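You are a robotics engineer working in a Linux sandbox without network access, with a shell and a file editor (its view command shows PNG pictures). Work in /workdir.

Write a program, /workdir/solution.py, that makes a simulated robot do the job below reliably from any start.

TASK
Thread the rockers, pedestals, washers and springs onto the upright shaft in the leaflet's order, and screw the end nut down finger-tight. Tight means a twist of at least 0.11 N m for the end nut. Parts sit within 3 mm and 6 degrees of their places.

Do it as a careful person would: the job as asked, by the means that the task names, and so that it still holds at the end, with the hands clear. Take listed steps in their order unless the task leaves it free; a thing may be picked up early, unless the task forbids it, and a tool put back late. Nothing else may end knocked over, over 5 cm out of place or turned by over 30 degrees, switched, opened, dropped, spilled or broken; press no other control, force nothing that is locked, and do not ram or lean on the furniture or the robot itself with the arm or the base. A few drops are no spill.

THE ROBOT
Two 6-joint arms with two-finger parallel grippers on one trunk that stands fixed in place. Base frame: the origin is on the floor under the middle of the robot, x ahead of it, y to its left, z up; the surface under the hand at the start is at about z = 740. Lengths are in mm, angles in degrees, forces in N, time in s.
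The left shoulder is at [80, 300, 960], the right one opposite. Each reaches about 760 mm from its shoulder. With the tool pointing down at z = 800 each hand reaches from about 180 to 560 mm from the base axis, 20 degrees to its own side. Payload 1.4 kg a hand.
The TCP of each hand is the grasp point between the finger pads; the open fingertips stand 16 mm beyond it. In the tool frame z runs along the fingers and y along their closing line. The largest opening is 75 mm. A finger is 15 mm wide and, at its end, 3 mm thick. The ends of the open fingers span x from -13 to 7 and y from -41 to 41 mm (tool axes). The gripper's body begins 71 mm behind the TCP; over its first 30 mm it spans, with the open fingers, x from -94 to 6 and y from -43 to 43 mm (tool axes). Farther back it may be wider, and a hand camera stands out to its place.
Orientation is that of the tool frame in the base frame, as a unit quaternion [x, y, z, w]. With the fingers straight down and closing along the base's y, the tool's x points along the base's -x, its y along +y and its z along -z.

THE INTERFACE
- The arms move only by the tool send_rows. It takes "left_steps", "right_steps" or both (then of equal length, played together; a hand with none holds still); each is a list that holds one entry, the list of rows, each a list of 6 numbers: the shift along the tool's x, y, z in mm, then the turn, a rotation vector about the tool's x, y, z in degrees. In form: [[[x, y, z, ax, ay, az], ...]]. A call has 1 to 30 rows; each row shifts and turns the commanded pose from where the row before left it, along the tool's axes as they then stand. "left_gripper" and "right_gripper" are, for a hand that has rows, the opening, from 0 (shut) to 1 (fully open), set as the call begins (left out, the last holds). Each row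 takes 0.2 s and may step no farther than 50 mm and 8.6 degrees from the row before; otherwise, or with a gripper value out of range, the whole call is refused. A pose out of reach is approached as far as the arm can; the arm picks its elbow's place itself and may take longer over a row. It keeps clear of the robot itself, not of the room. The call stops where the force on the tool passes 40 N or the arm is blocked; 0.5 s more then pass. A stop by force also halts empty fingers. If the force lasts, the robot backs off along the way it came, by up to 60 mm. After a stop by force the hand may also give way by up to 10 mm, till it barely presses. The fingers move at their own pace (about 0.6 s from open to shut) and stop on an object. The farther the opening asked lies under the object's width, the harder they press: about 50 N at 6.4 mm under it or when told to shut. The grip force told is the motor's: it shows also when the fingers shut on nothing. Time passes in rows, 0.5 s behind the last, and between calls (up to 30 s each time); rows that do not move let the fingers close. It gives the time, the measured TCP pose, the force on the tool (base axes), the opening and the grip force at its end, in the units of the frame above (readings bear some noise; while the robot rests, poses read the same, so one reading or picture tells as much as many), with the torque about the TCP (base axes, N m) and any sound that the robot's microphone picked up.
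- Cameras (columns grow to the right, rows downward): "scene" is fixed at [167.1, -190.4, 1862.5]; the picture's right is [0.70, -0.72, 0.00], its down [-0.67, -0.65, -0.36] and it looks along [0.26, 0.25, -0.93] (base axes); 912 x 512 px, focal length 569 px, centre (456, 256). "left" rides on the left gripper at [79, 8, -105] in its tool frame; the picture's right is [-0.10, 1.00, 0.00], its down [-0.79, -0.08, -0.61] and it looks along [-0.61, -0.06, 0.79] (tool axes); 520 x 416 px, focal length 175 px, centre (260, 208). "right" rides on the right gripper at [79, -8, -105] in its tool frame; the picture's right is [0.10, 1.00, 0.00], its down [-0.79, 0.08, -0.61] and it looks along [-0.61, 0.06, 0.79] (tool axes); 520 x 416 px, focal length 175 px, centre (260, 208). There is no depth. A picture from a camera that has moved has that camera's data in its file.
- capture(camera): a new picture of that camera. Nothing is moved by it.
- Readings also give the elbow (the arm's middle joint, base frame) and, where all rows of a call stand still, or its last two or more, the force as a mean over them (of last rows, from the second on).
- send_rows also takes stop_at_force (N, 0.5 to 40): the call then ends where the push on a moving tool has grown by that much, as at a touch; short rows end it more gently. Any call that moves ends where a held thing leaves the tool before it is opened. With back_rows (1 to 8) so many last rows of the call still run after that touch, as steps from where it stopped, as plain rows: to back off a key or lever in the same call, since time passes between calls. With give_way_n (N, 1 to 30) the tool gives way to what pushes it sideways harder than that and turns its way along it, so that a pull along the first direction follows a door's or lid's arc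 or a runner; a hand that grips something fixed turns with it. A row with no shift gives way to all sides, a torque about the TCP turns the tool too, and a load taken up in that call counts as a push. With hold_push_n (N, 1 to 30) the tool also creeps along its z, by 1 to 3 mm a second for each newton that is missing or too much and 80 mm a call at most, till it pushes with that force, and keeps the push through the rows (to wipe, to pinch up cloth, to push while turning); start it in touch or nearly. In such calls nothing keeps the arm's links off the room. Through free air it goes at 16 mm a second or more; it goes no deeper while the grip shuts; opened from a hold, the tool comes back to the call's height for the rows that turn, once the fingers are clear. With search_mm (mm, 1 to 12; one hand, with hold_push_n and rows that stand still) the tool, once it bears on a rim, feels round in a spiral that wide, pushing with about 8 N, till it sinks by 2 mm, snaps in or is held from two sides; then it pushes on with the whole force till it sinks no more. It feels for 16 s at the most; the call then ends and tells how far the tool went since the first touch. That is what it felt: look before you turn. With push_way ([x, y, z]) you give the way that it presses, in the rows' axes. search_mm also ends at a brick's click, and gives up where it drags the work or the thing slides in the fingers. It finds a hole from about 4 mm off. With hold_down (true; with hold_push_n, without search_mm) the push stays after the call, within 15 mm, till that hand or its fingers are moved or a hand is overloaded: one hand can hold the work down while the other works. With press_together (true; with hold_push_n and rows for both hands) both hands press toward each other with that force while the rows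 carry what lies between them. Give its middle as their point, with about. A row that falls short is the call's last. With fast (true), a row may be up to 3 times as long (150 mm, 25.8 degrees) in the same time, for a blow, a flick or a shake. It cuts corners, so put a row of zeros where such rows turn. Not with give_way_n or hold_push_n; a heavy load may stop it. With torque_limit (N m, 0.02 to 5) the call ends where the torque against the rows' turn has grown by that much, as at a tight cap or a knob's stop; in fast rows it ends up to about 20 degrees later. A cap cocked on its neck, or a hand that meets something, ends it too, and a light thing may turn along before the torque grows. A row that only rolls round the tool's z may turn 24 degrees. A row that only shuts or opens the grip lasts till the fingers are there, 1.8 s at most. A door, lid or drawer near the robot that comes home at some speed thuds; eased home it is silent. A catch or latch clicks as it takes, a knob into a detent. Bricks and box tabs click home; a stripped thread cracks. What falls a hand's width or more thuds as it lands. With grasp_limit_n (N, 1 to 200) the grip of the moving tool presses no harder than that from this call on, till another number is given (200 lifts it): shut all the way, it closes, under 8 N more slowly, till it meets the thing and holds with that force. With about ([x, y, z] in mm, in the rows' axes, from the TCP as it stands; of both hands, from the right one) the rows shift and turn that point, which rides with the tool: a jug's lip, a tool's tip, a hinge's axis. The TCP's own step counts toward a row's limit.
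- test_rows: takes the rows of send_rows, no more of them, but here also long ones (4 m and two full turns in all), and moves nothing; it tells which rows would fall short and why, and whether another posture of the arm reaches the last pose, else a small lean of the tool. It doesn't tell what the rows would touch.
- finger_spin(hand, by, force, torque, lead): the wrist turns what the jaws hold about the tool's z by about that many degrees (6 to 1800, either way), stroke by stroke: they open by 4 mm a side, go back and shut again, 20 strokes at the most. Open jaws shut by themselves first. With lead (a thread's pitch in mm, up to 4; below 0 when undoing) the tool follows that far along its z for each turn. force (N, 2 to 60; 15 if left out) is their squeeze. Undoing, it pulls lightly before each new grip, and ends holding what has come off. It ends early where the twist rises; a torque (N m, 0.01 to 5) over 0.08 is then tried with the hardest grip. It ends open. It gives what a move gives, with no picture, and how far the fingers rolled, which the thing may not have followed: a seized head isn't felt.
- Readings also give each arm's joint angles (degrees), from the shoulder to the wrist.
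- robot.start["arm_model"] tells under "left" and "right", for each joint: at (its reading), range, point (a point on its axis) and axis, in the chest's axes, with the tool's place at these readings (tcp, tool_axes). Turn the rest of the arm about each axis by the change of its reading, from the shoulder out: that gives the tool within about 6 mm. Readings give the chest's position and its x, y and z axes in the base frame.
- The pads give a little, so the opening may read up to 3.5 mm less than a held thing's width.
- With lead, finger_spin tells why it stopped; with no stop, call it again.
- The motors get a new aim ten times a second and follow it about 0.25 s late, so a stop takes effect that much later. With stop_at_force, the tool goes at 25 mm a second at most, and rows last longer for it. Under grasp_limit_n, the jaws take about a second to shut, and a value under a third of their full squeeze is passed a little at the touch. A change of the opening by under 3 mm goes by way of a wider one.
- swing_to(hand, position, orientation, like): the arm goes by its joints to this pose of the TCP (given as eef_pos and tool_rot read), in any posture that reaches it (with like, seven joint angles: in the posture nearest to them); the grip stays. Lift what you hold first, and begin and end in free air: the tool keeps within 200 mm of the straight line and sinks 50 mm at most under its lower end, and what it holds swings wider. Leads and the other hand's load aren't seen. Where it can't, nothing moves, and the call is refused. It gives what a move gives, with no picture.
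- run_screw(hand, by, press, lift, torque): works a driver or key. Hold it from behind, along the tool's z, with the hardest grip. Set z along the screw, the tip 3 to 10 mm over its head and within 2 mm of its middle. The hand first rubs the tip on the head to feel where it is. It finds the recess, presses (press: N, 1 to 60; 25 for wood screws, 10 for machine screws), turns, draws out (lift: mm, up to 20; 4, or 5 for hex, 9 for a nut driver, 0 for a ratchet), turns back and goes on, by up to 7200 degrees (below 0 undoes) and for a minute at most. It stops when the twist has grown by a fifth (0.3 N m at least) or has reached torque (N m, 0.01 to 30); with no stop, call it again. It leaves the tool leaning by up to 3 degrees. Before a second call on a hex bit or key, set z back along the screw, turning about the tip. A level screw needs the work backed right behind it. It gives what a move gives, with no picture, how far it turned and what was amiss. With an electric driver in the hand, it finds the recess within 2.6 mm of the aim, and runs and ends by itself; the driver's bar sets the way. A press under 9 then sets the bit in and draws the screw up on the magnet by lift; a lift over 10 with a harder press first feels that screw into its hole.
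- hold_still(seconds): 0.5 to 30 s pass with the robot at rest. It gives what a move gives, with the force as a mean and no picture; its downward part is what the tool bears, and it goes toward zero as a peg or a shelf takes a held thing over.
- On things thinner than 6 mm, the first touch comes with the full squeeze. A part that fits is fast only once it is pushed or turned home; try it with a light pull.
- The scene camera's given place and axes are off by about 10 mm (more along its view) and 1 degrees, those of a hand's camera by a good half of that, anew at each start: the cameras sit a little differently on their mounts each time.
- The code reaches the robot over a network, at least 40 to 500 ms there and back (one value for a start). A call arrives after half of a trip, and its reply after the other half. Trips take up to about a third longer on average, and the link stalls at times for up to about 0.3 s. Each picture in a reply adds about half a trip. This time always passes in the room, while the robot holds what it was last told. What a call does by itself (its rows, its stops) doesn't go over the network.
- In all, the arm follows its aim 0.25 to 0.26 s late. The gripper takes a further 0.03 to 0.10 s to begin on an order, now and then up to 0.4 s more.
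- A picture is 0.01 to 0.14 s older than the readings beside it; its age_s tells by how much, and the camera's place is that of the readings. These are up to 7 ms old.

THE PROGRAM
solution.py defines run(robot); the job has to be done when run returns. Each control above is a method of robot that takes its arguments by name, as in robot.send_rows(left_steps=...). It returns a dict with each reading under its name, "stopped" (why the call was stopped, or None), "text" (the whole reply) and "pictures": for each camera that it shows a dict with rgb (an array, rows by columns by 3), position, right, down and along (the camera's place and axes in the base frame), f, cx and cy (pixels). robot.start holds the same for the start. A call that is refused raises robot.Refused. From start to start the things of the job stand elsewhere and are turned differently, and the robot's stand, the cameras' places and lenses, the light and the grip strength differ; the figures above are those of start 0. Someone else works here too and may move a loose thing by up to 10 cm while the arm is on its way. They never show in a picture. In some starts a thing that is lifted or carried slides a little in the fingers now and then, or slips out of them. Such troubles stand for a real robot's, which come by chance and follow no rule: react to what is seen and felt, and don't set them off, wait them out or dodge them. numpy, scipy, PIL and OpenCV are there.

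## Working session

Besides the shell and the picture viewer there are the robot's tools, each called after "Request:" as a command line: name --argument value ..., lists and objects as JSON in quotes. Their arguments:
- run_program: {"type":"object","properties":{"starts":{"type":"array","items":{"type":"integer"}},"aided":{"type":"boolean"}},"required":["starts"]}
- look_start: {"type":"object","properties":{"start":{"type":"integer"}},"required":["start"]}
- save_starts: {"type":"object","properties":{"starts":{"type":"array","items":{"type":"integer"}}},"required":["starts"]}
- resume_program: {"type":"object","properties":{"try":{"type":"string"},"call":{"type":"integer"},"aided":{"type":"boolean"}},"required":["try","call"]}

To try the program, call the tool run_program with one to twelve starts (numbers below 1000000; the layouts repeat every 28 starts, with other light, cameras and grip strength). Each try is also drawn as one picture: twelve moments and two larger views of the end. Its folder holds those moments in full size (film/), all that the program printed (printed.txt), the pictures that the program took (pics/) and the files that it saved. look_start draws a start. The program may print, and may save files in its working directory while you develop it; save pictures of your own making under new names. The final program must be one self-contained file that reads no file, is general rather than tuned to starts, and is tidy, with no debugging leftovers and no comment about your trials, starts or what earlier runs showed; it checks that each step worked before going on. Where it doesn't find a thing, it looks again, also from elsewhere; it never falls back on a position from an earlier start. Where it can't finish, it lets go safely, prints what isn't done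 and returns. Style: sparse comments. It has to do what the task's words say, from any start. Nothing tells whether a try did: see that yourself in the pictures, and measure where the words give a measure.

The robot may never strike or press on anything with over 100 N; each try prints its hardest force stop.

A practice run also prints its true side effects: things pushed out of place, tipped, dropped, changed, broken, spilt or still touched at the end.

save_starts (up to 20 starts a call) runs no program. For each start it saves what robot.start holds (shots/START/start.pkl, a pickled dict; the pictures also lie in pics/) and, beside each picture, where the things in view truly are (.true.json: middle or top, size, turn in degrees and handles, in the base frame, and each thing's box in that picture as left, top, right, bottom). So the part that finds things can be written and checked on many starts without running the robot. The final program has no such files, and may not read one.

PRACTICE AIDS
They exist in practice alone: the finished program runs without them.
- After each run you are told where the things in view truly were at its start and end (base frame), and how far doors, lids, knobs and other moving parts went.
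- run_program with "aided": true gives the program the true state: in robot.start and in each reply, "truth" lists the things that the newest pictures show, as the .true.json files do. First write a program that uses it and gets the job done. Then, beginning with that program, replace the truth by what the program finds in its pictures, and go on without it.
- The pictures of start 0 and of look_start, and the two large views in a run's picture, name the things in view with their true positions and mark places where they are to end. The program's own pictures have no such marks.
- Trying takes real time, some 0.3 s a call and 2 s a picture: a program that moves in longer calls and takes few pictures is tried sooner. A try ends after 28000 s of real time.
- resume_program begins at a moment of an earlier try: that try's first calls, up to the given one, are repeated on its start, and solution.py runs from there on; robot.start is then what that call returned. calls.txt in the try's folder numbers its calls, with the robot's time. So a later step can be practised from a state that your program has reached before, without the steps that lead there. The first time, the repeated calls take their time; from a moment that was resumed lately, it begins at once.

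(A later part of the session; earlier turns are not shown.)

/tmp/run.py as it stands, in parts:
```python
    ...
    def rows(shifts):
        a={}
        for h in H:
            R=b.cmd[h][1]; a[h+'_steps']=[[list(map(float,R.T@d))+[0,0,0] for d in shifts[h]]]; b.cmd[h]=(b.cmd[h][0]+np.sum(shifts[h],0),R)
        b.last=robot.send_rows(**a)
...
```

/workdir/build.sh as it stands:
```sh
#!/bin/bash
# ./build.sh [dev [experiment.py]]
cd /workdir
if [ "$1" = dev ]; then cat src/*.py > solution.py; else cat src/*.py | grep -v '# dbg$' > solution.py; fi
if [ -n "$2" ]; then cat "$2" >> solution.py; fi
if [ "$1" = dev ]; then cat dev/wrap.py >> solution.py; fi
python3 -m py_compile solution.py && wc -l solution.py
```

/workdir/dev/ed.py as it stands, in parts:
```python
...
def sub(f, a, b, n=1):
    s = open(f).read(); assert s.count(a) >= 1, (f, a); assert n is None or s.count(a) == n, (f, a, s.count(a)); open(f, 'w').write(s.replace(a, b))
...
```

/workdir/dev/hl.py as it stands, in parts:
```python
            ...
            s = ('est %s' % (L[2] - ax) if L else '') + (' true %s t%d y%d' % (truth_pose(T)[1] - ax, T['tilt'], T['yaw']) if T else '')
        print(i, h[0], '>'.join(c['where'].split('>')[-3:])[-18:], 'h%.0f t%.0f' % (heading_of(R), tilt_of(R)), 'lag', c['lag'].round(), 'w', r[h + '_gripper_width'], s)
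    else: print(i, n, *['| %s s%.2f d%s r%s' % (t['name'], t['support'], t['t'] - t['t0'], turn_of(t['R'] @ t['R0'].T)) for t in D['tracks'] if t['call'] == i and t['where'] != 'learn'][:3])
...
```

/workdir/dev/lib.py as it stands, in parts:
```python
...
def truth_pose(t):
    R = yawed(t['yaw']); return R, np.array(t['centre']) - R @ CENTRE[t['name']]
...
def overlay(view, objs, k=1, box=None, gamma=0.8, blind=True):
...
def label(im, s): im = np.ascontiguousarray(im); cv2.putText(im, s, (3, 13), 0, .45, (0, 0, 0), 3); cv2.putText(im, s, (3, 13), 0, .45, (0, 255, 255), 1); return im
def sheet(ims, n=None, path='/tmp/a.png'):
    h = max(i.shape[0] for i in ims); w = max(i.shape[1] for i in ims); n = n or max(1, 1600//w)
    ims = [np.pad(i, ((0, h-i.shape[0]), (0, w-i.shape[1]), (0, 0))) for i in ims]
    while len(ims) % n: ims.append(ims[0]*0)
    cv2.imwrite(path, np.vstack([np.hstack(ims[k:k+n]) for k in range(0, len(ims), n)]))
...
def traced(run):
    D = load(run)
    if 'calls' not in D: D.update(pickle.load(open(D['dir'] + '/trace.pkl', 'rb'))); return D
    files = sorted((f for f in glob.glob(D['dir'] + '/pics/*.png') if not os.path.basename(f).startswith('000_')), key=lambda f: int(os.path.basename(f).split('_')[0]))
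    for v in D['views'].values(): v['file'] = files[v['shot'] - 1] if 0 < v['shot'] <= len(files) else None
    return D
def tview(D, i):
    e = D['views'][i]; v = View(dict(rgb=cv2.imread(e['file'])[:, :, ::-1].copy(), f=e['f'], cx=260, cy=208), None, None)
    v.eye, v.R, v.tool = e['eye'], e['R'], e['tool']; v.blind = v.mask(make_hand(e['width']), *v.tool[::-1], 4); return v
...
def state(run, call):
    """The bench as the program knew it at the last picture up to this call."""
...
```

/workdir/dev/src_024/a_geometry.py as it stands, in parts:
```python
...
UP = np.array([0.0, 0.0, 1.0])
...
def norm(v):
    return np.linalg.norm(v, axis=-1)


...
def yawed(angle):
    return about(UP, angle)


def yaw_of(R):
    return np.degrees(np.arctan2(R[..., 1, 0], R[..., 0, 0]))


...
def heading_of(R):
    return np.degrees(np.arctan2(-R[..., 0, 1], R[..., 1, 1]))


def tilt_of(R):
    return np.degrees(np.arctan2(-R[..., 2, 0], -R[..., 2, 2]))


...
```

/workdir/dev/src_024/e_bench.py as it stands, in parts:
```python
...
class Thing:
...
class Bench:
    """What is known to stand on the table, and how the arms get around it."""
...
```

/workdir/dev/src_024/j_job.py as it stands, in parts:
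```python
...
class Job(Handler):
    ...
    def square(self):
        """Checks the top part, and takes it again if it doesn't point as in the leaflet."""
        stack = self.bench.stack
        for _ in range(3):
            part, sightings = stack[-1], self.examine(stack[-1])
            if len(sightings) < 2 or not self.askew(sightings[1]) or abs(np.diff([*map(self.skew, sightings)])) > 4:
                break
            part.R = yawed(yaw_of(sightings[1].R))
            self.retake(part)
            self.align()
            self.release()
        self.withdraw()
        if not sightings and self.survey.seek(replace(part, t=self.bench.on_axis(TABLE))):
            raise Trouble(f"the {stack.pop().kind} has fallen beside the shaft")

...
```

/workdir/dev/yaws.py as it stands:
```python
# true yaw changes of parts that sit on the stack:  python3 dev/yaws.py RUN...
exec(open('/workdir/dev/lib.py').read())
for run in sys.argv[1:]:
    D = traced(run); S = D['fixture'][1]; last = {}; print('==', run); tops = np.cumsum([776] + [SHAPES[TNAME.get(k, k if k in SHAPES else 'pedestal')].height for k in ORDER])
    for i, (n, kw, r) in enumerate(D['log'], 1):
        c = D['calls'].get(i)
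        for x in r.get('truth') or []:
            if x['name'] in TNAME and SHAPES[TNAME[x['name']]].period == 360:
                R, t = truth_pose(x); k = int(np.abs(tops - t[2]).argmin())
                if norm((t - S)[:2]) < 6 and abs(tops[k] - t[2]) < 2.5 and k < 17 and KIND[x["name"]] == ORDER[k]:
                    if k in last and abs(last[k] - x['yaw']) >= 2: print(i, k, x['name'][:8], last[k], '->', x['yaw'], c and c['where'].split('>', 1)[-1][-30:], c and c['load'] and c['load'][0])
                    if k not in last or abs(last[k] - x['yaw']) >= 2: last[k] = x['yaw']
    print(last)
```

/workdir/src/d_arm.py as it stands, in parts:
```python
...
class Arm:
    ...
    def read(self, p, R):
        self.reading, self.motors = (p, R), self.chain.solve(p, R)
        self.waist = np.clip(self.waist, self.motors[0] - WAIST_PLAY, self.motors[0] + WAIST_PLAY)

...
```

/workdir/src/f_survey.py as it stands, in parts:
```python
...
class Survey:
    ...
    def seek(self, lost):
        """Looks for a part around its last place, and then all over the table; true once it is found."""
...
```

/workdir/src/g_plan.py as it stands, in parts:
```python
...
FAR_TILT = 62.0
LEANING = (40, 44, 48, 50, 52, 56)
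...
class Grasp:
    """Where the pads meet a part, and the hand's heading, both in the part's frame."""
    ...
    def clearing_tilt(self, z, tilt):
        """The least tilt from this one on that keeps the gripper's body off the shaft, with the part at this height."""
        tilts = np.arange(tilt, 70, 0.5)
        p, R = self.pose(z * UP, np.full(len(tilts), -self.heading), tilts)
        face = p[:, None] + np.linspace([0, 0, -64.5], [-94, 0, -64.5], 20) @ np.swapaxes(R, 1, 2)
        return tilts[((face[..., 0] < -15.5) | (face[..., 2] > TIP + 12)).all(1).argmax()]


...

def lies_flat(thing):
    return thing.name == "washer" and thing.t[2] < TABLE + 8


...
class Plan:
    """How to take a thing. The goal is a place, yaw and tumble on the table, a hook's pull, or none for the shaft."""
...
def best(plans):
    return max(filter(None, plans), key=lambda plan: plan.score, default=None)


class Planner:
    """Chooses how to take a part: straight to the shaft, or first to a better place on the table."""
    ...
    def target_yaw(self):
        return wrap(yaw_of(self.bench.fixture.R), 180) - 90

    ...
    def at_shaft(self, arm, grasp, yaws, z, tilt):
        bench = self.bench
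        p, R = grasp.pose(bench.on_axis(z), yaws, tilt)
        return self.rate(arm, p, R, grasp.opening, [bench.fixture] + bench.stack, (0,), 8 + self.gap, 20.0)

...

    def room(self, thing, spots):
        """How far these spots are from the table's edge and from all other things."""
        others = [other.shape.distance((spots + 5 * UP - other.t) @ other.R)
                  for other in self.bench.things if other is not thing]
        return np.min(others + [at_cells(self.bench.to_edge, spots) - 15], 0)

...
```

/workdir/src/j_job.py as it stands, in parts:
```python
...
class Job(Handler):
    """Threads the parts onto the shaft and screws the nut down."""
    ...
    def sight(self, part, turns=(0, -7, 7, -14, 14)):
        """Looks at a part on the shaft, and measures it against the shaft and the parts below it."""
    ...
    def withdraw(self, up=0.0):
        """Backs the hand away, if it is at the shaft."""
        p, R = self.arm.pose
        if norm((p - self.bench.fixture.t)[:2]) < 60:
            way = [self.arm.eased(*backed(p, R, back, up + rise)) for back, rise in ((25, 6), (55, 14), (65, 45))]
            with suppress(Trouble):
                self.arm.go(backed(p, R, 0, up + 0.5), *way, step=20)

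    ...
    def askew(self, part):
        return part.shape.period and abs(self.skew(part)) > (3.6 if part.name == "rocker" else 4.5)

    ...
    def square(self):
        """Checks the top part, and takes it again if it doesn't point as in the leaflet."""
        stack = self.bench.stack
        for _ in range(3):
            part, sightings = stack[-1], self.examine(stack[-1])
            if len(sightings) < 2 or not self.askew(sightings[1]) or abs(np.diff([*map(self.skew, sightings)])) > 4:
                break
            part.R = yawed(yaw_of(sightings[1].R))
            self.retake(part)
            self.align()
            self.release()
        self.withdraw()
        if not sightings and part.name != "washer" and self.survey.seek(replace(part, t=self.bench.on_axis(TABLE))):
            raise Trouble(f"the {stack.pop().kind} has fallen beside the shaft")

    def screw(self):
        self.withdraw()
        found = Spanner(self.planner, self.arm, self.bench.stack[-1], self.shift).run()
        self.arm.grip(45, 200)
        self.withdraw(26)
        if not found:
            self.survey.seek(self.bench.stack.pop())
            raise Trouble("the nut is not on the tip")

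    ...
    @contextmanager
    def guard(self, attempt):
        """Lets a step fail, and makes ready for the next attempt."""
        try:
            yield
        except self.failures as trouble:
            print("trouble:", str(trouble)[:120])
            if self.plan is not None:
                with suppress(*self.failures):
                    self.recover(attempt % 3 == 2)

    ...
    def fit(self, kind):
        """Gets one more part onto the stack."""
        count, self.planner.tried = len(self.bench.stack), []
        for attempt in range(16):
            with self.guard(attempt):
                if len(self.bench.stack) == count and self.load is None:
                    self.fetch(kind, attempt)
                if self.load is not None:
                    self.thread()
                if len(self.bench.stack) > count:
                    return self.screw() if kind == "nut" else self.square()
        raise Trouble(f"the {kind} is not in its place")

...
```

```bash
cd /workdir && export OMP_NUM_THREADS=1; ls runs | tail -40 | tr '\n' ' '; python3 dev/yaws.py $(ls runs | grep -E '^02[4-7]_') | grep -v -E 'align|slide_down.*rocker$|pedestal$' | head -120
```

```text
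018_start19 019_start17 019_start27 019_start3 019_start7 020_start10 020_start12 020_start13 020_start16 020_start20 020_start21 020_start22 020_start23 020_start24 020_start4 020_start6 020_start8 021_start17 021_start21 021_start3 022_start27 022_start3 022_start5 023_start10 023_start12 024_start10 024_start12 025_start25 025_start26 025_start3 026_start30 026_start32 026_start34 026_start36 027_start34 027_start38 027_start40 027_start41 027_start42 027_start44 == 024_start10
{}
== 024_start12
{}
== 025_start25
645 14 exhaust  -88.0 -> -90.0 thread>pass_shoulder>press>go exhaust rocker
{0: -89.0, 1: -90.0, 14: -90.0, 2: -91.0, 6: -91.0, 7: -90.0, 8: -91.0, 12: -92.0, 13: -90.0}
== 025_start26
{0: -91.0, 13: -89.0, 1: -89.0, 14: -91.0, 2: -91.0, 6: -82.0, 7: -90.0, 8: -91.0, 12: -91.0}
== 025_start3
{0: -92.0, 1: -90.0, 2: -91.0, 6: -90.0, 7: -90.0, 8: -91.0, 12: -90.0, 13: -90.0, 14: -87.0}
== 026_start30
{0: -91.0, 1: -91.0, 2: -90.0, 6: -90.0, 7: -91.0, 8: -90.0, 12: -89.0, 13: -91.0, 14: -90.0}
== 026_start32
{0: -90.0, 1: -90.0, 2: -90.0, 6: -90.0, 7: -90.0, 8: -90.0, 12: -89.0, 13: -89.0, 14: -90.0}
== 026_start34
{0: -91.0, 1: -91.0, 2: -90.0, 6: -90.0}
== 026_start36
{0: -90.0, 1: -89.0, 2: -91.0, 6: -90.0, 7: -89.0, 8: -90.0, 12: -89.0, 13: -90.0, 14: -90.0}
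== 027_start34
561 12 inlet ro -92.0 -> -90.0 thread>release>let_go None
694 14 exhaust  -91.0 -> -95.0 thread>pass_shoulder>press>go washer
{0: -90.0, 1: -92.0, 2: -88.0, 6: -90.0, 7: -90.0, 14: -95.0, 8: -92.0, 12: -90.0, 13: -90.0}
== 027_start38
{0: -91.0, 1: -89.0, 14: -90.0, 2: -91.0, 6: -91.0, 7: -89.0, 8: -92.0, 12: -90.0, 13: -90.0}
== 027_start40
162 2 exhaust  -90.0 -> -88.0 square>withdraw>go None
569 14 exhaust  -75.0 -> -80.0 thread>pass_shoulder>press>go exhaust rocker
{0: -91.0, 1: -89.0, 14: -90.0, 2: -88.0, 6: -90.0, 7: -90.0, 8: -88.0, 12: -90.0, 13: -91.0}
== 027_start41
354 14 exhaust  -55.0 -> -75.0 thread>pass_shoulder>press>go exhaust rocker
{0: -90.0, 1: -90.0, 14: -89.0, 2: -90.0, 6: -90.0, 7: -90.0, 8: -90.0, 12: -90.0, 13: -89.0}
== 027_start42
628 14 exhaust  -94.0 -> -91.0 thread>pass_shoulder>press>go exhaust rocker
{0: -91.0, 13: -90.0, 1: -91.0, 14: -91.0, 2: -91.0, 6: -90.0, 7: -89.0, 8: -91.0, 12: -91.0}
== 027_start44
{0: -90.0, 13: -92.0, 1: -92.0, 2: -89.0, 6: -88.0, 7: -92.0, 8: -91.0, 12: -89.0, 14: -90.0}
```

```bash
cd /workdir && cat dev/lib.py; cat dev/ed.py; cat dev/pic.py
```

```text
import glob, pickle, json, time, sys, os
for _f in sorted(glob.glob('/workdir/src/*.py')): exec(compile(open(_f).read(), _f, 'exec'))
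np.set_printoptions(precision=1, suppress=True, linewidth=200)
CENTRE = {'inlet rocker': [6, 2, 9], 'exhaust rocker': [6, 2, 9], 'plain pedestal': [0, -7.5, 11], 'oil-feed pedestal': [0, 2.5, 11], 'spacer spring': [0, 0, 12], 'thrust washer': [0, 0, 1], 'end nut': [0, 0, 7.5]}
TNAME = {'inlet rocker': 'rocker', 'exhaust rocker': 'rocker', 'plain pedestal': 'pedestal', 'oil-feed pedestal': 'oil pedestal', 'spacer spring': 'spring', 'thrust washer': 'washer', 'end nut': 'nut'}
def truth_pose(t):
    R = yawed(t['yaw']); return R, np.array(t['centre']) - R @ CENTRE[t['name']]
def pic_axes(pic): return Rotation.from_matrix(np.c_[pic['right'], pic['down'], pic['along']]).as_matrix()
def overlay(view, objs, k=1, box=None, gamma=0.8, blind=True):
    im = (255*(view.rgb[:, :, ::-1]/255.)**gamma).astype(np.uint8)
    if blind: im[view.blind, 0] = im[view.blind, 0]*.7+76
    x0, y0, x1, y1 = box or (0, 0, im.shape[1], im.shape[0])
    M = np.float32([[k, 0, -x0*k + (k-1)/2], [0, k, -y0*k + (k-1)/2]])
    im = cv2.warpAffine(im, M, (int((x1-x0)*k), int((y1-y0)*k)), flags=cv2.INTER_CUBIC)
    for sh, R, t in objs:
        P, n = sh.edges(view, R, t, 1.5)
        if not len(P): continue
        uv, z = view.project(P @ R.T + t)
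        for u in uv[(np.abs(uv) < 2000).all(1)]:
            cv2.circle(im, (int(((u[0]-x0)*k-.5)*8), int(((u[1]-y0)*k-.5)*8)), 6 if k > 1.5 else 2, (255, 255, 0), -1, cv2.LINE_AA, 3)
    return im
def label(im, s): im = np.ascontiguousarray(im); cv2.putText(im, s, (3, 13), 0, .45, (0, 0, 0), 3); cv2.putText(im, s, (3, 13), 0, .45, (0, 255, 255), 1); return im
def sheet(ims, n=None, path='/tmp/a.png'):
    h = max(i.shape[0] for i in ims); w = max(i.shape[1] for i in ims); n = n or max(1, 1600//w)
    ims = [np.pad(i, ((0, h-i.shape[0]), (0, w-i.shape[1]), (0, 0))) for i in ims]
    while len(ims) % n: ims.append(ims[0]*0)
    cv2.imwrite(path, np.vstack([np.hstack(ims[k:k+n]) for k in range(0, len(ims), n)]))
class End(BaseException): pass
def load(run):
    d = run if os.path.isdir(run) else f"/workdir/runs/{run}" if os.path.isdir(f"/workdir/runs/{run}") else glob.glob(f"/workdir/runs/{run}*")[0]
    D = pickle.load(open(d + '/log.pkl', 'rb')); D['dir'] = d; return D
class Replay:
    class Refused(Exception): pass
    def __init__(s, run, upto=None):
        s.D = load(run); s.start = s.D['start']; s.i = 0; s.upto = upto or len(s.D['log']); s.last = s.start
        s.files = sorted(f for f in glob.glob(s.D['dir'] + '/pics/*.png') if not os.path.basename(f).startswith('000_'))
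        s.files.sort(key=lambda f: int(os.path.basename(f).split('_')[0])); s.k = 0
    def __getattr__(s, name):
        def call(**kw):
            if s.i >= s.upto: raise End()
            n, k, r = s.D['log'][s.i]; s.i += 1
            if n != name: raise End(f'call {s.i}: {name} instead of {n}')
            r = dict(r); r['pictures'] = {c: dict(p) for c, p in r['pictures'].items()}
            for c, p in r['pictures'].items(): p['rgb'] = cv2.imread(s.files[s.k])[:, :, ::-1].copy(); s.k += 1
            s.last = r; return r
        return call
def truths(D, upto=None):
    out = {}
    for r in [D['start']] + [e[2] for e in D['log'][:upto]]:
        for t in r.get('truth') or []:
            out[(t['name'], tuple(np.round(np.array(t['centre'])[:2] / 3)))] = t
    return list(out.values())
KIND = {'inlet rocker': 'inlet rocker', 'exhaust rocker': 'exhaust rocker', 'plain pedestal': 'plain pedestal', 'oil-feed pedestal': 'oil pedestal', 'spacer spring': 'spring', 'thrust washer': 'washer', 'end nut': 'nut'}
def traced(run):
    D = load(run)
    if 'calls' not in D: D.update(pickle.load(open(D['dir'] + '/trace.pkl', 'rb'))); return D
    files = sorted((f for f in glob.glob(D['dir'] + '/pics/*.png') if not os.path.basename(f).startswith('000_')), key=lambda f: int(os.path.basename(f).split('_')[0]))
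    for v in D['views'].values(): v['file'] = files[v['shot'] - 1] if 0 < v['shot'] <= len(files) else None
    return D
def tview(D, i):
    e = D['views'][i]; v = View(dict(rgb=cv2.imread(e['file'])[:, :, ::-1].copy(), f=e['f'], cx=260, cy=208), None, None)
    v.eye, v.R, v.tool = e['eye'], e['R'], e['tool']; v.blind = v.mask(make_hand(e['width']), *v.tool[::-1], 4); return v
class Fake:
    Refused = type('Refused', (Exception,), {})
    def __init__(s, st): s.start = st
def state(run, call):
    """The bench as the program knew it at the last picture up to this call."""
    D = traced(run); st = dict(D['start']); b = Bench(Fake(st)); k = max(i for i in D['views'] if i <= call); V = D['views'][k]
    for a in b.arms:
        a.error[:] = D['views'][max(i for i, v in D['views'].items() if i <= call and v['arm'] == a.name)]['errors']
        a.take(D['log'][max(i for i in D['calls'] if i <= call) - 1][2])
    for name, R, t, kind in V['things']:
        th = Thing(name, R, t, kind=kind); (b.stack if t[2] > 770 else b.things).append(th)
    b.fixture = next(x for x in b.things if x.name == 'fixture'); b.to_wall, b.to_edge = D['maps']
    return D, b
import re
def sub(f, a, b, n=1):
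    s = open(f).read(); assert s.count(a) >= 1, (f, a); assert n is None or s.count(a) == n, (f, a, s.count(a)); open(f, 'w').write(s.replace(a, b))
def between(f, a, b, new):
    s = open(f).read(); i = s.index(a); j = s.index(b, i) if b else len(s); open(f, 'w').write(s[:i] + new + s[j:])
A,B,C,D,Eb,F,G,H,I,J = ['/workdir/src/'+x+'.py' for x in 'a_geometry b_shapes c_view d_arm e_bench f_survey g_plan h_handle i_nut j_job'.split()]
# python3 dev/pic.py zoom x0,y0,x1,y1 RUN:call[,call] ...
exec(open('/workdir/dev/lib.py').read())
ims = []; k = float(sys.argv[1]); bx = eval(sys.argv[2])
for spec in sys.argv[3:]:
    run, idx = spec.split(':'); D = traced(run)
    for i in ([i for i, v in D['views'].items() if idx in v['where']] if not idx[0].isdigit() else map(int, idx.split(','))):
        v = tview(D, i); T = [t for t in D['tracks'] if t['call'] == i]
        ims.append(label(overlay(v, [(SHAPES[t['name']], t['R'], t['t']) for t in T] if not os.environ.get('RAW') else [], k, bx, blind=not os.environ.get('RAW')), '%s %d %s' % (run[-3:], i, ' '.join('%.2f' % t['support'] for t in T))))
sheet(ims)
```

```bash
cd /workdir && export OMP_NUM_THREADS=1; cat > dev/lastw.py <<'E'
# the last washer's presses:  python3 dev/lastw.py RUN...
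exec(open('/workdir/dev/lib.py').read())
for run in sys.argv[1:]:
    D = traced(run); ax = D['fixture'][1] * [1, 1, 0]; rows = []; on = False
    for i, (n, kw, r) in enumerate(D['log'], 1):
        c = D['calls'].get(i); T = r.get('truth') or []
        if not c: continue
        top = [t for t in T if t['name'] == 'exhaust rocker' and abs(t['centre'][2] - 998) < 2 and norm((truth_pose(t)[1] - ax)[:2]) < 5]
        L = c['load']
        if top and ((L and L[0] == 'washer' and 'press' in c['where']) or (on and 'let_go' in c['where'])):
            on = 'grip' not in c['where']
            W = min([t for t in T if t['name'] == 'thrust washer'], key=lambda t: norm(np.array(t['centre']) - ax - 1012 * UP), default=None)
            rows.append('%s%s/%s r%.0f y%d' % ('' if L else 'L', '%.1f' % L[2][2] if L else '', W and W['centre'][2] - 1, W and norm((np.array(W['centre']) - ax)[:2]) or 0, top[0]['yaw']))
    print(run, ' | '.join(rows))
E
python3 dev/lastw.py $(ls runs | grep -E '^0(19|2[0-7])_') 2>&1 | cut -c1-260
```

```text
019_start17 
019_start27 1008.1/1008.0 r1 y-93 | L/1008.0 r1 y-93 | L/1008.0 r1 y-93
019_start3 1008.7/1008.0 r0 y-93 | L/1008.0 r0 y-93 | L/1008.0 r0 y-93
019_start7 1008.4/1008.0 r1 y-89 | L/1008.0 r1 y-89 | L/1008.0 r1 y-89
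020_start10 
020_start12 
020_start13 
020_start16 
020_start20 
020_start21 
020_start22 
020_start23 
020_start24 
020_start4 
020_start6 
020_start8 
021_start17 1008.4/1008.0 r1 y-91 | L/1008.0 r1 y-91 | L/1008.0 r1 y-91
021_start21 1008.7/1008.0 r1 y-91 | L/1008.0 r1 y-91 | L/1008.0 r1 y-91
021_start3 
022_start27 1010.9/1010.0 r1 y-91 | 1011.4/1010.0 r1 y-91 | 1009.5/1008.0 r0 y-91 | L/1010.0 r0 y-91 | L/1008.0 r0 y-91
Traceback (most recent call last):
  File "/workdir/dev/lastw.py", line 4, in <module>
    D = traced(run); ax = D['fixture'][1] * [1, 1, 0]; rows = []; on = False
                          ~~~~~~~~~~~~^^^
TypeError: 'NoneType' object is not subscriptable
```

```bash
cd /workdir && export OMP_NUM_THREADS=1; sed -i 's/D = traced(run); ax = /D = traced(run)\n    if not D["fixture"]: continue\n    ax = /' dev/lastw.py; python3 dev/lastw.py $(ls runs | grep -E '^0(2[2-7])_') 2>&1 | cut -c1-260; python3 dev/hl.py 027_start34 462 476;
```

```text
022_start27 1010.9/1010.0 r1 y-91 | 1011.4/1010.0 r1 y-91 | 1009.5/1008.0 r0 y-91 | L/1010.0 r0 y-91 | L/1008.0 r0 y-91
022_start5 1008.0/1008.0 r1 y-90 | L/1008.0 r1 y-90 | L/1008.0 r1 y-90
023_start10 
023_start12 
024_start10 
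024_start12 
025_start25 1015.4/1016.0 r4 y-90 | 1015.1/1016.0 r4 y-90 | 1015.3/1016.0 r4 y-90 | 1009.9/1010.0 r1 y-90 | L/1010.0 r1 y-90 | L/1008.0 r1 y-90
025_start26 1010.4/1010.0 r1 y-91 | 1008.4/1008.0 r1 y-91 | L/1008.0 r1 y-91 | L/1008.0 r1 y-91
025_start3 1012.0/1011.0 r2 y-88 | 1011.0/1011.0 r2 y-88 | 1009.3/1008.0 r0 y-88 | L/1008.0 r0 y-88 | L/1008.0 r0 y-88
026_start30 1010.7/1010.0 r1 y-90 | 1010.3/1010.0 r1 y-90 | 1008.3/1008.0 r2 y-90 | L/1008.0 r2 y-90 | L/1008.0 r2 y-90
026_start32 1013.5/1013.0 r3 y-90 | 1013.5/1013.0 r3 y-90 | 1014.0/1013.0 r2 y-90 | 1008.7/1008.0 r0 y-90 | L/1008.0 r0 y-90 | L/1008.0 r0 y-90
026_start34 
026_start36 1007.0/1008.0 r0 y-90 | L/1008.0 r0 y-90 | L/1008.0 r0 y-90
027_start34 1011.9/1012.0 r4 y-91 | 1012.2/1012.0 r3 y-91 | 1011.6/1011.0 r2 y-91 | 1011.0/1011.0 r2 y-91 | 1010.8/1011.0 r2 y-91 | 1010.6/1011.0 r1 y-91 | 1010.0/1010.0 r2 y-95 | L/1011.0 r2 y-95 | L/1008.0 r2 y-95
027_start38 1007.8/1008.0 r0 y-90 | L/1011.0 r1 y-90 | L/1008.0 r0 y-90
027_start40 1007.4/1008.0 r0 y-90 | L/1008.0 r0 y-90 | L/1008.0 r0 y-90
027_start41 1010.3/1010.0 r0 y-90 | 1010.3/1010.0 r0 y-90 | 1008.3/1008.0 r1 y-90 | L/1008.0 r1 y-90 | L/1008.0 r1 y-90
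027_start42 1014.7/1015.0 r4 y-92 | 1014.8/1015.0 r4 y-92 | 1014.7/1015.0 r4 y-92 | 1015.0/1015.0 r3 y-92 | 1014.7/1015.0 r0 y-92 | 1014.2/1015.0 r0 y-91 | 1014.8/1015.0 r4 y-92 | 1014.8/1015.0 r4 y-92 | 1014.8/1015.0 r3 y-92 | 1014.4/1015.0 r1 y-92 | 1014.7/1
027_start44 1008.5/1008.0 r1 y-91 | L/1008.0 r1 y-91 | L/1008.0 r1 y-91
462 r _shoulder>press>go h50 t60 lag [ -9.  -4. -17.] w 30.8 est [   1.1    3.8 1011.8] true [  -1.2    0.6 1012. ] t4 y-11
   >>   press 1011.8 [0.6 1.2]
463 r _shoulder>press>go h50 t60 lag [ -9.  -6. -17.] w 30.8 est [   0.9    3.1 1010.7] true [  -2.2    0.6 1012. ] t4 y-10
   >>   press 1010.7 [-0.   0.9]
464 r _shoulder>press>go h50 t60 lag [ -6.  -8. -18.] w 30.8 est [   1.     2.6 1010.6] true [  -2.2    0.6 1012. ] t4 y-10
   >>   press 1010.6 [-0.4  0.5]
465 r _shoulder>press>go h51 t60 lag [ -2.  -8. -19.] w 30.8 est [   1.3    2.2 1010.3] true [  -2.2    0.6 1012. ] t3 y-10
   >>   press 1010.3 [-0.5  0. ]
466 r d>pass_shoulder>go h50 t57 lag [-2.  1. -4.] w 30.8 est [   1.1    2.7 1030.5] true [  -3.2    2.6 1031. ] t1 y-10
467 r d>pass_shoulder>go h50 t58 lag [-4.  0. -7.] w 30.8 est [   2.5    3.8 1025. ] true [  -1.2    2.6 1026. ] t1 y-10
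   >>   low 1025.0
468 r feel>touch>go h50 t58 lag [-3.  1. -8.] w 30.8 est [  10.8   12.2 1025.8] true [   7.8    9.6 1027. ] t2 y-10
469 r feel>touch>go h50 t59 lag [-6. -4. -8.] w 30.8 est [  -4.9   -0.7 1026.6] true [  -7.2   -3.4 1027. ] t2 y-10
   >>   feel 13.3 6.7 z1026.6
470 r feel>touch>go h49 t58 lag [-7.  4. -8.] w 30.8 est [  -4.     7.2 1025.8] true [  -6.2    4.6 1027. ] t2 y-11
471 r feel>touch>go h50 t57 lag [ 0. -0. -2.] w 30.8 est [   6.9   -2.8 1020.6] true [   3.8   -4.4 1021. ] t1 y-10
   >>   feel 7.4 7.4 z1020.6
   >> trouble: the washer doesn't go onto the shaft
472 r guard>recover>go h50 t58 lag [-4.  2. -4.] w 30.8 est [   6.8   -3.2 1058.5] true [   2.8   -3.4 1059. ] t1 y-10
473 r _over>travel>sweep h50 t56 lag [-1. -2.  2.] w 30.8 est [ -35.7  -39.6 1049.9] true [ -39.2  -41.4 1049. ] t1 y-10
474 r hread>come_over>go h50 t56 lag [-2.  1. -1.] w 30.8 est [   3.1   -2.3 1053. ] true [  -0.2   -3.4 1054. ] t1 y-10
475 capture | washer s0.88 d[-0.  0.  0.] r[-0.4  0.2 -0. ] | washer s0.82 d[-0.2 -0.1  3.3] r[-0.   0.1 -0. ] | fixture s0.79 d[-1.1 -0.2 -0.8] r[0.2 0.3 0. ]
   >>   load [87.5 82.4]
   >>   seen s0.79 [-0.  -1.2]
476 r shoulder>centre>go h50 t56 lag [-1. -0.  7.] w 30.8 est [   3.1   -1.7 1034.7] true [  -0.2   -3.4 1034. ] t2 y-10
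```

```bash
cd /workdir && export OMP_NUM_THREADS=1; python3 dev/lastw.py 027_start42 | fold -w 200; python3 dev/hl.py 027_start34 436 461 | cut -c1-150
```

```text
027_start42 1014.7/1015.0 r4 y-92 | 1014.8/1015.0 r4 y-92 | 1014.7/1015.0 r4 y-92 | 1015.0/1015.0 r3 y-92 | 1014.7/1015.0 r0 y-92 | 1014.2/1015.0 r0 y-91 | 1014.8/1015.0 r4 y-92 | 1014.8/1015.0 r4 y-9
2 | 1014.8/1015.0 r3 y-92 | 1014.4/1015.0 r1 y-92 | 1014.7/1015.0 r0 y-92 | 1014.1/1015.0 r0 y-92 | 1009.3/1010.0 r1 y-92 | L/1009.0 r0 y-91 | L/1008.0 r0 y-91
436 capture | washer s0.82 d[-0.  -0.   0.4] r[-0.5  0.3  0. ] | washer s0.82 d[-0.1 -0.1  0.4] r[-0.6  0.2 -0. ] | fixture s0.81 d[-1.3 -0.4 -1. ] r[
   >>   load [82. 82.]
   >>   seen s0.81 [ 0.  -1.2]
437 r shoulder>centre>go h50 t56 lag [-2.  1.  8.] w 30.8 est [   2.2   -1.1 1034.2] true [  -1.2   -2.4 1035. ] t2 y-10
438 r centre>settle>go h50 t56 lag [-2. -0.  5.] w 30.8 est [   2.4   -1.7 1037. ] true [  -1.2   -3.4 1037. ] t1 y-10
439 r centre>settle>go h50 t56 lag [-2.  0.  4.] w 30.8 est [   0.9   -1.2 1037.8] true [  -2.2   -2.4 1038. ] t1 y-10
440 r d>pass_shoulder>go h50 t56 lag [-2.  0.  4.] w 30.8 est [   0.9   -0.8 1014.4] true [  -2.2   -2.4 1015. ] t1 y-10
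   >>   low 1014.4
441 r feel>touch>go h50 t56 lag [ 1.  5. -2.] w 30.8 est [   6.4    4.1 1020.6] true [   2.8    1.6 1022. ] t1 y-10
442 r feel>touch>go h50 t59 lag [-10.  -8.   2.] w 30.8 est [  -0.3   -1.7 1015.9] true [  -3.2   -3.4 1016. ] t2 y-10
   >>   feel 7.4 1.4 z1015.9
443 r feel>touch>go h50 t58 lag [-5.  2. -7.] w 30.8 est [  -3.2    7.5 1025.7] true [  -6.2    5.6 1027. ] t2 y-10
444 r feel>touch>go h51 t57 lag [ 2. -3. -2.] w 30.8 est [   7.6   -2.2 1020.2] true [   3.8   -3.4 1022. ] t1 y-10
   >>   feel 8.5 6.0 z1020.2
445 r shoulder>centre>go h50 t57 lag [-3.  1.  1.] w 30.8 est [   3.1    1.2 1016.6] true [  -0.2   -0.4 1017. ] t1 y-10
446 r centre>settle>go h50 t57 lag [-2. -0.  2.] w 30.8 est [   1.2    2.8 1015.7] true [  -2.2    1.6 1016. ] t1 y-10
447 r _shoulder>press>go h50 t59 lag [ -5.  -2. -13.] w 30.8 est [   3.6    4.9 1010.9] true [   0.8    2.6 1012. ] t2 y-10
   >>   press 1010.9 [3.2 0.4]
448 r _shoulder>press>go h50 t60 lag [ -8.  -4. -15.] w 30.8 est [   3.1    4.7 1011.7] true [   0.8    2.6 1012. ] t3 y-10
   >>   press 1011.7 [2.7 0.6]
449 r _shoulder>press>go h50 t60 lag [ -8.  -6. -16.] w 30.8 est [   1.9    3.5 1011.2] true [  -1.2    1.6 1012. ] t4 y-10
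   >>   press 1011.2 [1.  0.8]
450 r _shoulder>press>go h50 t60 lag [ -7.  -8. -17.] w 30.8 est [   0.4    2.  1010.6] true [  -2.2   -0.4 1012. ] t4 y-10
   >>   press 1010.6 [-1.1  1. ]
451 r _shoulder>press>go h50 t60 lag [ -4.  -7. -18.] w 30.8 est [   0.7    1.6 1010.2] true [  -2.2   -0.4 1012. ] t4 y-10
   >>   press 1010.2 [-1.2  0.5]
452 r _shoulder>press>go h50 t60 lag [ -2.  -5. -18.] w 30.8 est [   2.9    0.8 1008.5] true [  -0.2   -1.4 1010. ] t3 y-10
   >>   press 1008.5 [-0.4 -1.7]
453 r d>pass_shoulder>go h50 t57 lag [-1.  1. -2.] w 30.8 est [   0.3    2.3 1028.4] true [  -3.2    0.6 1029. ] t1 y-10
454 r d>pass_shoulder>go h50 t57 lag [-1.  0. -1.] w 30.8 est [   0.1    2.6 1019.2] true [  -3.2    0.6 1020. ] t1 y-10
   >>   low 1019.2
455 r feel>touch>go h50 t55 lag [ 3.  8. -0.] w 30.8 est [   4.6    5.1 1018.4] true [   1.8    2.6 1020. ] t2 y-11
456 r feel>touch>go h50 t58 lag [-10.  -5.   2.] w 30.8 est [  -1.3   -0.1 1015.9] true [  -3.2   -3.4 1016. ] t2 y-11
   >>   feel 4.1 3.8 z1015.9
457 r feel>touch>go h49 t58 lag [-7.  3. -8.] w 30.8 est [  -3.6    7.8 1025.8] true [  -6.2    5.6 1027. ] t2 y-11
458 r feel>touch>go h50 t57 lag [-0. -1. -4.] w 30.8 est [   7.6   -1.9 1021.7] true [   3.8   -3.4 1023. ] t1 y-10
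   >>   feel 7.8 7.1 z1021.7
459 r shoulder>centre>go h50 t57 lag [-3.  1.  3.] w 30.8 est [   1.9    2.1 1015.4] true [  -2.2    1.6 1016. ] t1 y-10
460 r _shoulder>press>go h50 t59 lag [ -6.  -1. -12.] w 30.8 est [   5.1    3.6 1010.6] true [   0.8    2.6 1012. ] t2 y-11
   >>   press 1010.6 [ 3. -2.]
461 r _shoulder>press>go h50 t59 lag [ -8.  -3. -15.] w 30.8 est [   3.6    5.  1011.3] true [   0.8    2.6 1012. ] t3 y-11
   >>   press 1011.3 [3.1 0.1]
```

```bash
cd /workdir && cat dev/sights.py dev/sight_lib.py; cat dev/exp_drop.py | head -40
```

```text
# collects the pictures of parts on the shaft with the true yaw -> /tmp/sights.pkl
exec(open('/workdir/dev/lib.py').read())
cases = []
for run in sys.argv[1:]:
    run = os.path.basename(run); D = traced(run)
    for i, V in D['views'].items():
        if not V['where'].endswith('sight'): continue
        tr = [t for t in D['tracks'] if t['call'] == i]; base = tr[0]; name = tr[1]['name']
        if name in ('washer', 'spring'): continue
        T = [x for x in D['log'][i - 1][2].get('truth') or [] if x['name'] in CENTRE and TNAME[x['name']] == name]
        T = [x for x in T if norm(truth_pose(x)[1] - tr[1]['t0']) < 10]
        if not T: continue
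        things = [Thing(n, R, t, kind=k) for n, R, t, k in V['things']]
        fixture = next(x for x in things if x.name == 'fixture'); stack = [x for x in things if x.t[2] > 770]
        if V['load']: p, R = V['tool']; part = Thing(name, R @ V['load'][1], p + R @ V['load'][2])
        else: part = stack.pop()
        cases.append(dict(run=run, call=i, kind=T[0]['name'], yaw=T[0]['yaw'], held=bool(V['load']), view=tview(D, i), width=V['width'], where=V['where'], part=(part.name, part.R, part.t), fixture=(fixture.R, fixture.t), stack=[(x.name, x.R, x.t) for x in stack], t0=base['t0']))
for c in cases: c['view'] = c['view'].__dict__
pickle.dump(cases, open('/tmp/sights.pkl', 'wb')); print(len(cases))
exec(open('/workdir/dev/lib.py').read())
cases=pickle.load(open('/tmp/sights.pkl','rb'))
for c in cases:
    v=View.__new__(View); v.__dict__=c['view']; c['view']=v
def setup(c):
    b=Bench.__new__(Bench); b.fixture=Thing('fixture',*c['fixture']); b.stack=[Thing(*x) for x in c['stack']]
    part=Thing(*c['part']); view=c['view']; below=b.assembly(part)
    base=view.track(below,np.eye(3),c['t0'],[2.5,2.5,2.5,.3,.3,.3],[(part.shape,part.R,part.t)])
    t=base.t+(part.t[2]-TABLE)*base.R[:,2]
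    return view,part,t,[(below,base.R,base.t)]


def _run(self):
    self.survey.run()
    print("missing", self.survey.missing())
    bench = self.bench
    jobs = [("washer", 35, 0), ("washer", 75, 0), ("spring", 75, 0), ("washer", 75, 25), ("washer", 110, 60), ("spring", 100, 60), ("washer", 50, 10), ("nut", 130, 60), ("nut", 150, 60)]
    for kind, h, move in jobs:
        self.planner.tried = []
        try:
            for attempt in range(6):
                with self.guard(attempt):
                    if self.load is None: self.fetch(kind, attempt)
            arm = self.arm; p, R = self.plan.pose
            arm.go((p + h * UP, R))
            way = -forward(heading_of(R)) * move
            if move: arm.go((p + (h + 10) * UP + way, R), (p + (h + 20) * UP + 2 * way, R), opening=self.plan.grasp.opening)
            else: arm.grip(self.plan.grasp.opening)
            load, self.load = self.load, None
            arm.go((p + max(h, 80) * UP + 2 * way, R))
            hidden = [t for t in bench.things if t.kind == kind]
            for t in hidden: t.kind = "later"
            print("dropped", kind, h, move, self.survey.seek(replace(load, t=np.r_[p[:2], TABLE])))
            try:
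                if kind != "nut": self.fit(kind)
            finally:
                for t in hidden: t.kind = kind
        except self.failures as trouble:
            print("trouble", trouble)
            with suppress(*self.failures): self.recover(True)
    for attempt in range(6):
        with self.guard(attempt):
            if self.load is None: self.fetch("nut", attempt)
    self.retire()
Job.run = _run
```

```bash
cd /workdir && export OMP_NUM_THREADS=1; cat > dev/under.py <<'E'
# the rocker under a washer, as the picture after the washer's release shows it
exec(open('/workdir/dev/lib.py').read())
ims = []
for run in sys.argv[1:]:
    D = traced(run)
    for i, V in D['views'].items():
        if not V['where'].endswith('sight'): continue
        things = [Thing(n, R, t, kind=k) for n, R, t, k in V['things']]
        stack = [x for x in things if x.t[2] > 770]
        if len(stack) < 16 or stack[-1].name != 'washer' or stack[-2].name != 'rocker': continue
        T = [x for x in D['log'][i - 1][2].get('truth') or [] if x['name'] == 'exhaust rocker' and abs(x['centre'][2] - stack[-2].t[2] - 9) < 4]
        job = Job.__new__(Job); b = job.bench = Bench.__new__(Bench); b.stack = stack; b.fixture = next(x for x in things if x.name == 'fixture')
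        job.planner = Planner(b); job.shift = [t for t in D['tracks'] if t['call'] == i][0]['t0'] - b.fixture.t
        res = []
        for off in (0, -8, 8):
            view = tview(D, i); arm = type('A', (), dict(look=lambda s: view, width=V['width']))(); job.plan = Plan(0, None, arm, None, 0)
            part = replace(stack[-2], R=yawed(off) @ stack[-2].R); b.stack = stack[:-2] + [part, stack[-1]]
            _p = print; print = lambda *a: None
            seen = job.sight(part); print = _p
            res.append('%.1f(%.2f)' % (yaw_of(seen.R), seen.support))
            if not off: ims.append(label(overlay(view, [(seen.shape, seen.R, seen.t)], 1.5, (130, 30, 390, 250), blind=False), run))
        print(run, i, V['arm'], 'h%.0f t%.0f' % (heading_of(V['tool'][1]), tilt_of(V['tool'][1])), 'true', T and T[0]['yaw'], *res)
sheet(ims[:12], 4)
E
rm -f /tmp/a.png; python3 dev/under.py 025_start25 025_start26 025_start3 026_start30 026_start32 026_start36 027_start34 027_start38 027_start40 027_start41 027_start42 027_start44 022_start27 022_start5 021_start17 021_start21
```

```text
025_start25 684 left h-77 t58 true -90.0 -90.2(0.80) -90.2(0.83) -90.1(0.82)
025_start26 719 right h81 t53 true -91.0 -90.3(0.76) -90.4(0.78) -90.5(0.78)
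025_start3 750 right h50 t58 true -88.0 -87.3(0.86) -87.3(0.86) -87.2(0.86)
026_start30 633 right h70 t55 true -90.0 -90.2(0.80) -90.2(0.81) -90.2(0.82)
026_start32 645 right h71 t54 true -90.0 -90.2(0.74) -90.1(0.75) -90.2(0.75)
026_start36 603 right h85 t52 true -90.0 -89.6(0.78) -89.7(0.78) -89.5(0.75)
027_start34 698 right h50 t57 true -95.0 -94.9(0.89) -95.0(0.90) -94.9(0.89)
027_start38 618 right h86 t57 true -90.0 -90.6(0.87) -90.7(0.88) -90.6(0.87)
027_start40 601 right h86 t57 true -90.0 -89.4(0.64) -89.5(0.66) -89.4(0.65)
027_start41 643 right h61 t59 true -90.0 -89.9(0.86) -89.9(0.86) -90.1(0.87)
027_start42 689 right h80 t52 true -91.0 -91.4(0.75) -91.5(0.75) -91.3(0.74)
027_start44 650 right h65 t58 true -91.0 -91.0(0.75) -91.0(0.75) -90.9(0.78)
022_start27 676 right h49 t60 true -91.0 -90.1(0.80) -90.3(0.81) -90.1(0.81)
022_start5 680 right h50 t54 true -90.0 -89.8(0.85) -89.7(0.84) -89.8(0.84)
021_start17 669 left h-80 t51 true -91.0 -90.4(0.84) -90.7(0.86) -91.0(0.87)
021_start21 624 right h85 t53 true -91.0 -90.0(0.71) -90.1(0.71) -90.0(0.71)
```

View /tmp/a.png

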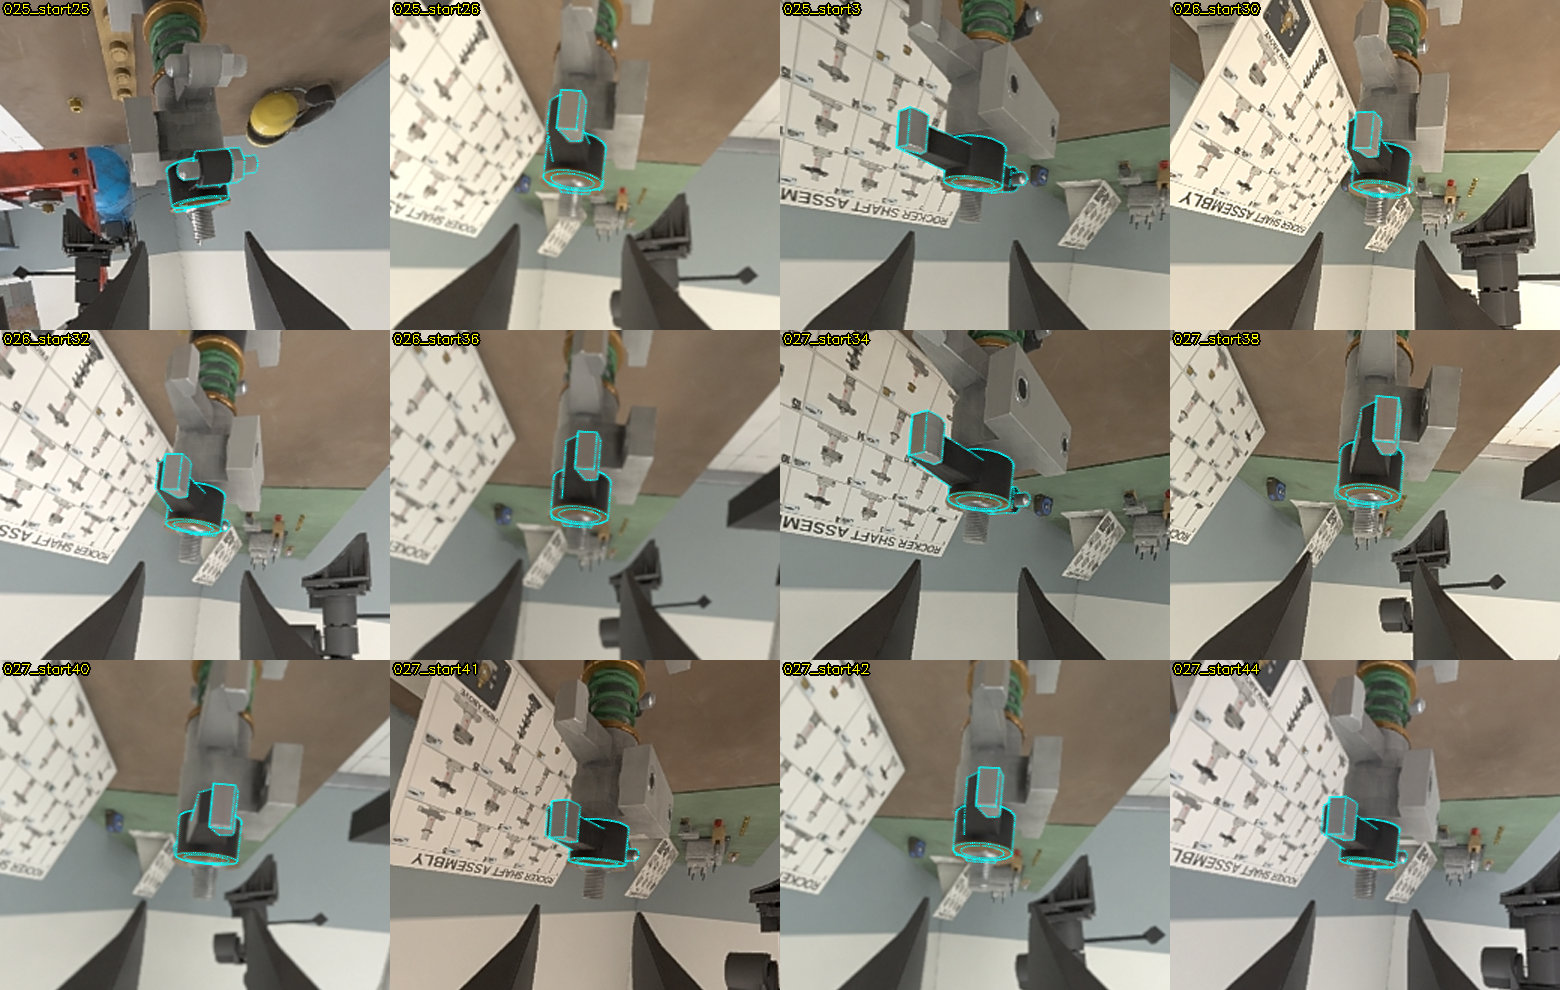

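```bash
cd /workdir && cp -r src dev/src_027 && cat > /tmp/e.py <<'E'
exec(open('/workdir/dev/ed.py').read())
sub(G, '''

def lies_flat(thing):''', '''ROCKER_ENDS = [Grasp((27, 0), 180, 12, 4.8), Grasp((-28, 2.9), 0, 34, 4.8)]


def lies_flat(thing):''')
sub(G, '''    def room(self, thing, spots):''', '''    def by_its_end(self, rocker):
        """A hold on a rocker of the stack whose hub a washer covers."""
        plans, yaws, z = [], self.target_yaw + np.array([-8.0, 8.0]), rocker.t[2]
        for arm, grasp, tilt in product(self.bench.arms, ROCKER_ENDS, LEANING + (FAR_TILT,)):
            rating = self.at_shaft(arm, grasp, yaws, z, grasp.clearing_tilt(z, tilt)).min()
            if rating > -np.inf:
                plans.append(Plan(rating - 0.3 * abs(tilt - 54), rocker, arm, grasp, tilt))
        return best(plans)

    def room(self, thing, spots):''')
sub(J, '''        if not sightings and part.name != "washer" and self.survey.seek(''', '''        if not sightings and self.survey.seek(''')
sub(J, '''    def screw(self):''', '''    def check_below(self):
        """The fingertips reach below a washer, and may have turned the rocker under it."""
        stack = self.bench.stack
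        turned = stack[-2].name == "rocker" and self.askew(self.sight(stack[-2]))
        self.withdraw()
        plan = self.planner.by_its_end(stack[-2]) if turned else None
        print("  below", turned, plan and (plan.arm.name, plan.grasp.heading, plan.tilt, plan.score))  # dbg
        if plan is not None:
            washer, self.plan, self.shift = stack.pop(), plan, np.zeros(3)
            with self.guard():
                self.square()
            stack.append(washer)

    def screw(self):''')
sub(J, "def guard(self, attempt):", "def guard(self, attempt=0):")
sub(J, '''                    return self.screw() if kind == "nut" else self.square()''', '''                    return {"nut": self.screw, "washer": self.check_below}.get(kind, self.square)()''')
E
python3 /tmp/e.py && cat > dev/exp_skew.py <<'E'


_fit, _target, _off = Job.fit, Planner.target_yaw.fget, [0.0]
Planner.target_yaw = property(lambda s: _target(s) + _off[0])
def _fit2(self, kind):
    n = len(self.bench.stack); sign = 1 if int(self.bench.fixture.t[0] * 10) % 2 else -1
    _off[0] = sign * {2: 8, 8: -7, 14: 9}.get(n, 0)
    try: _fit(self, kind)
    finally: _off[0] = 0.0
Job.fit = _fit2
E
./build.sh dev dev/exp_skew.py; cat > /tmp/t.py <<'E'
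exec(open('/workdir/dev/lib.py').read())
for run in sys.argv[1:]:
    D = traced(run); D, b = state(run, len(D['log']))
    for k in (2, 8, 14):
        p = Planner(b).by_its_end(b.stack[k]); print(run, b.fixture.t[:2], k, p and (p.arm.name, p.grasp.heading, p.tilt, round(p.score, 1)))
E
OMP_NUM_THREADS=1 python3 /tmp/t.py 025_start25 025_start3 027_start34 027_start38 027_start42 022_start5 021_start17 022_start27
```

```text
2332 solution.py
025_start25 [519.3 105.5] 2 ('right', 180, 56, np.float64(-0.6))
025_start25 [519.3 105.5] 8 ('right', 180, 62.0, np.float64(-3.0))
025_start25 [519.3 105.5] 14 None
025_start3 [569.8   5. ] 2 None
025_start3 [569.8   5. ] 8 None
025_start3 [569.8   5. ] 14 None
027_start34 [519.2 106.4] 2 ('left', 0, 52, np.float64(-0.6))
027_start34 [519.2 106.4] 8 ('right', 180, 62.0, np.float64(-10.1))
027_start34 [519.2 106.4] 14 None
027_start38 [469.8   5.2] 2 ('left', 0, 52, np.float64(-0.6))
027_start38 [469.8   5.2] 8 ('left', 0, 52, np.float64(-0.6))
027_start38 [469.8   5.2] 14 ('left', 0, 56, np.float64(-0.6))
027_start42 [470.4  54.9] 2 ('left', 0, 52, np.float64(-0.6))
027_start42 [470.4  54.9] 8 ('left', 0, 52, np.float64(-0.6))
027_start42 [470.4  54.9] 14 ('right', 180, 56, np.float64(-0.6))
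022_start5 [570.3 -46.4] 2 None
022_start5 [570.3 -46.4] 8 None
022_start5 [570.3 -46.4] 14 None
021_start17 [520.2 105.5] 2 ('left', 0, 52, np.float64(-0.6))
021_start17 [520.2 105.5] 8 ('right', 180, 62.0, np.float64(-2.4))
021_start17 [520.2 105.5] 14 None
022_start27 [569.7   5.1] 2 None
022_start27 [569.7   5.1] 8 None
022_start27 [569.7   5.1] 14 None
```

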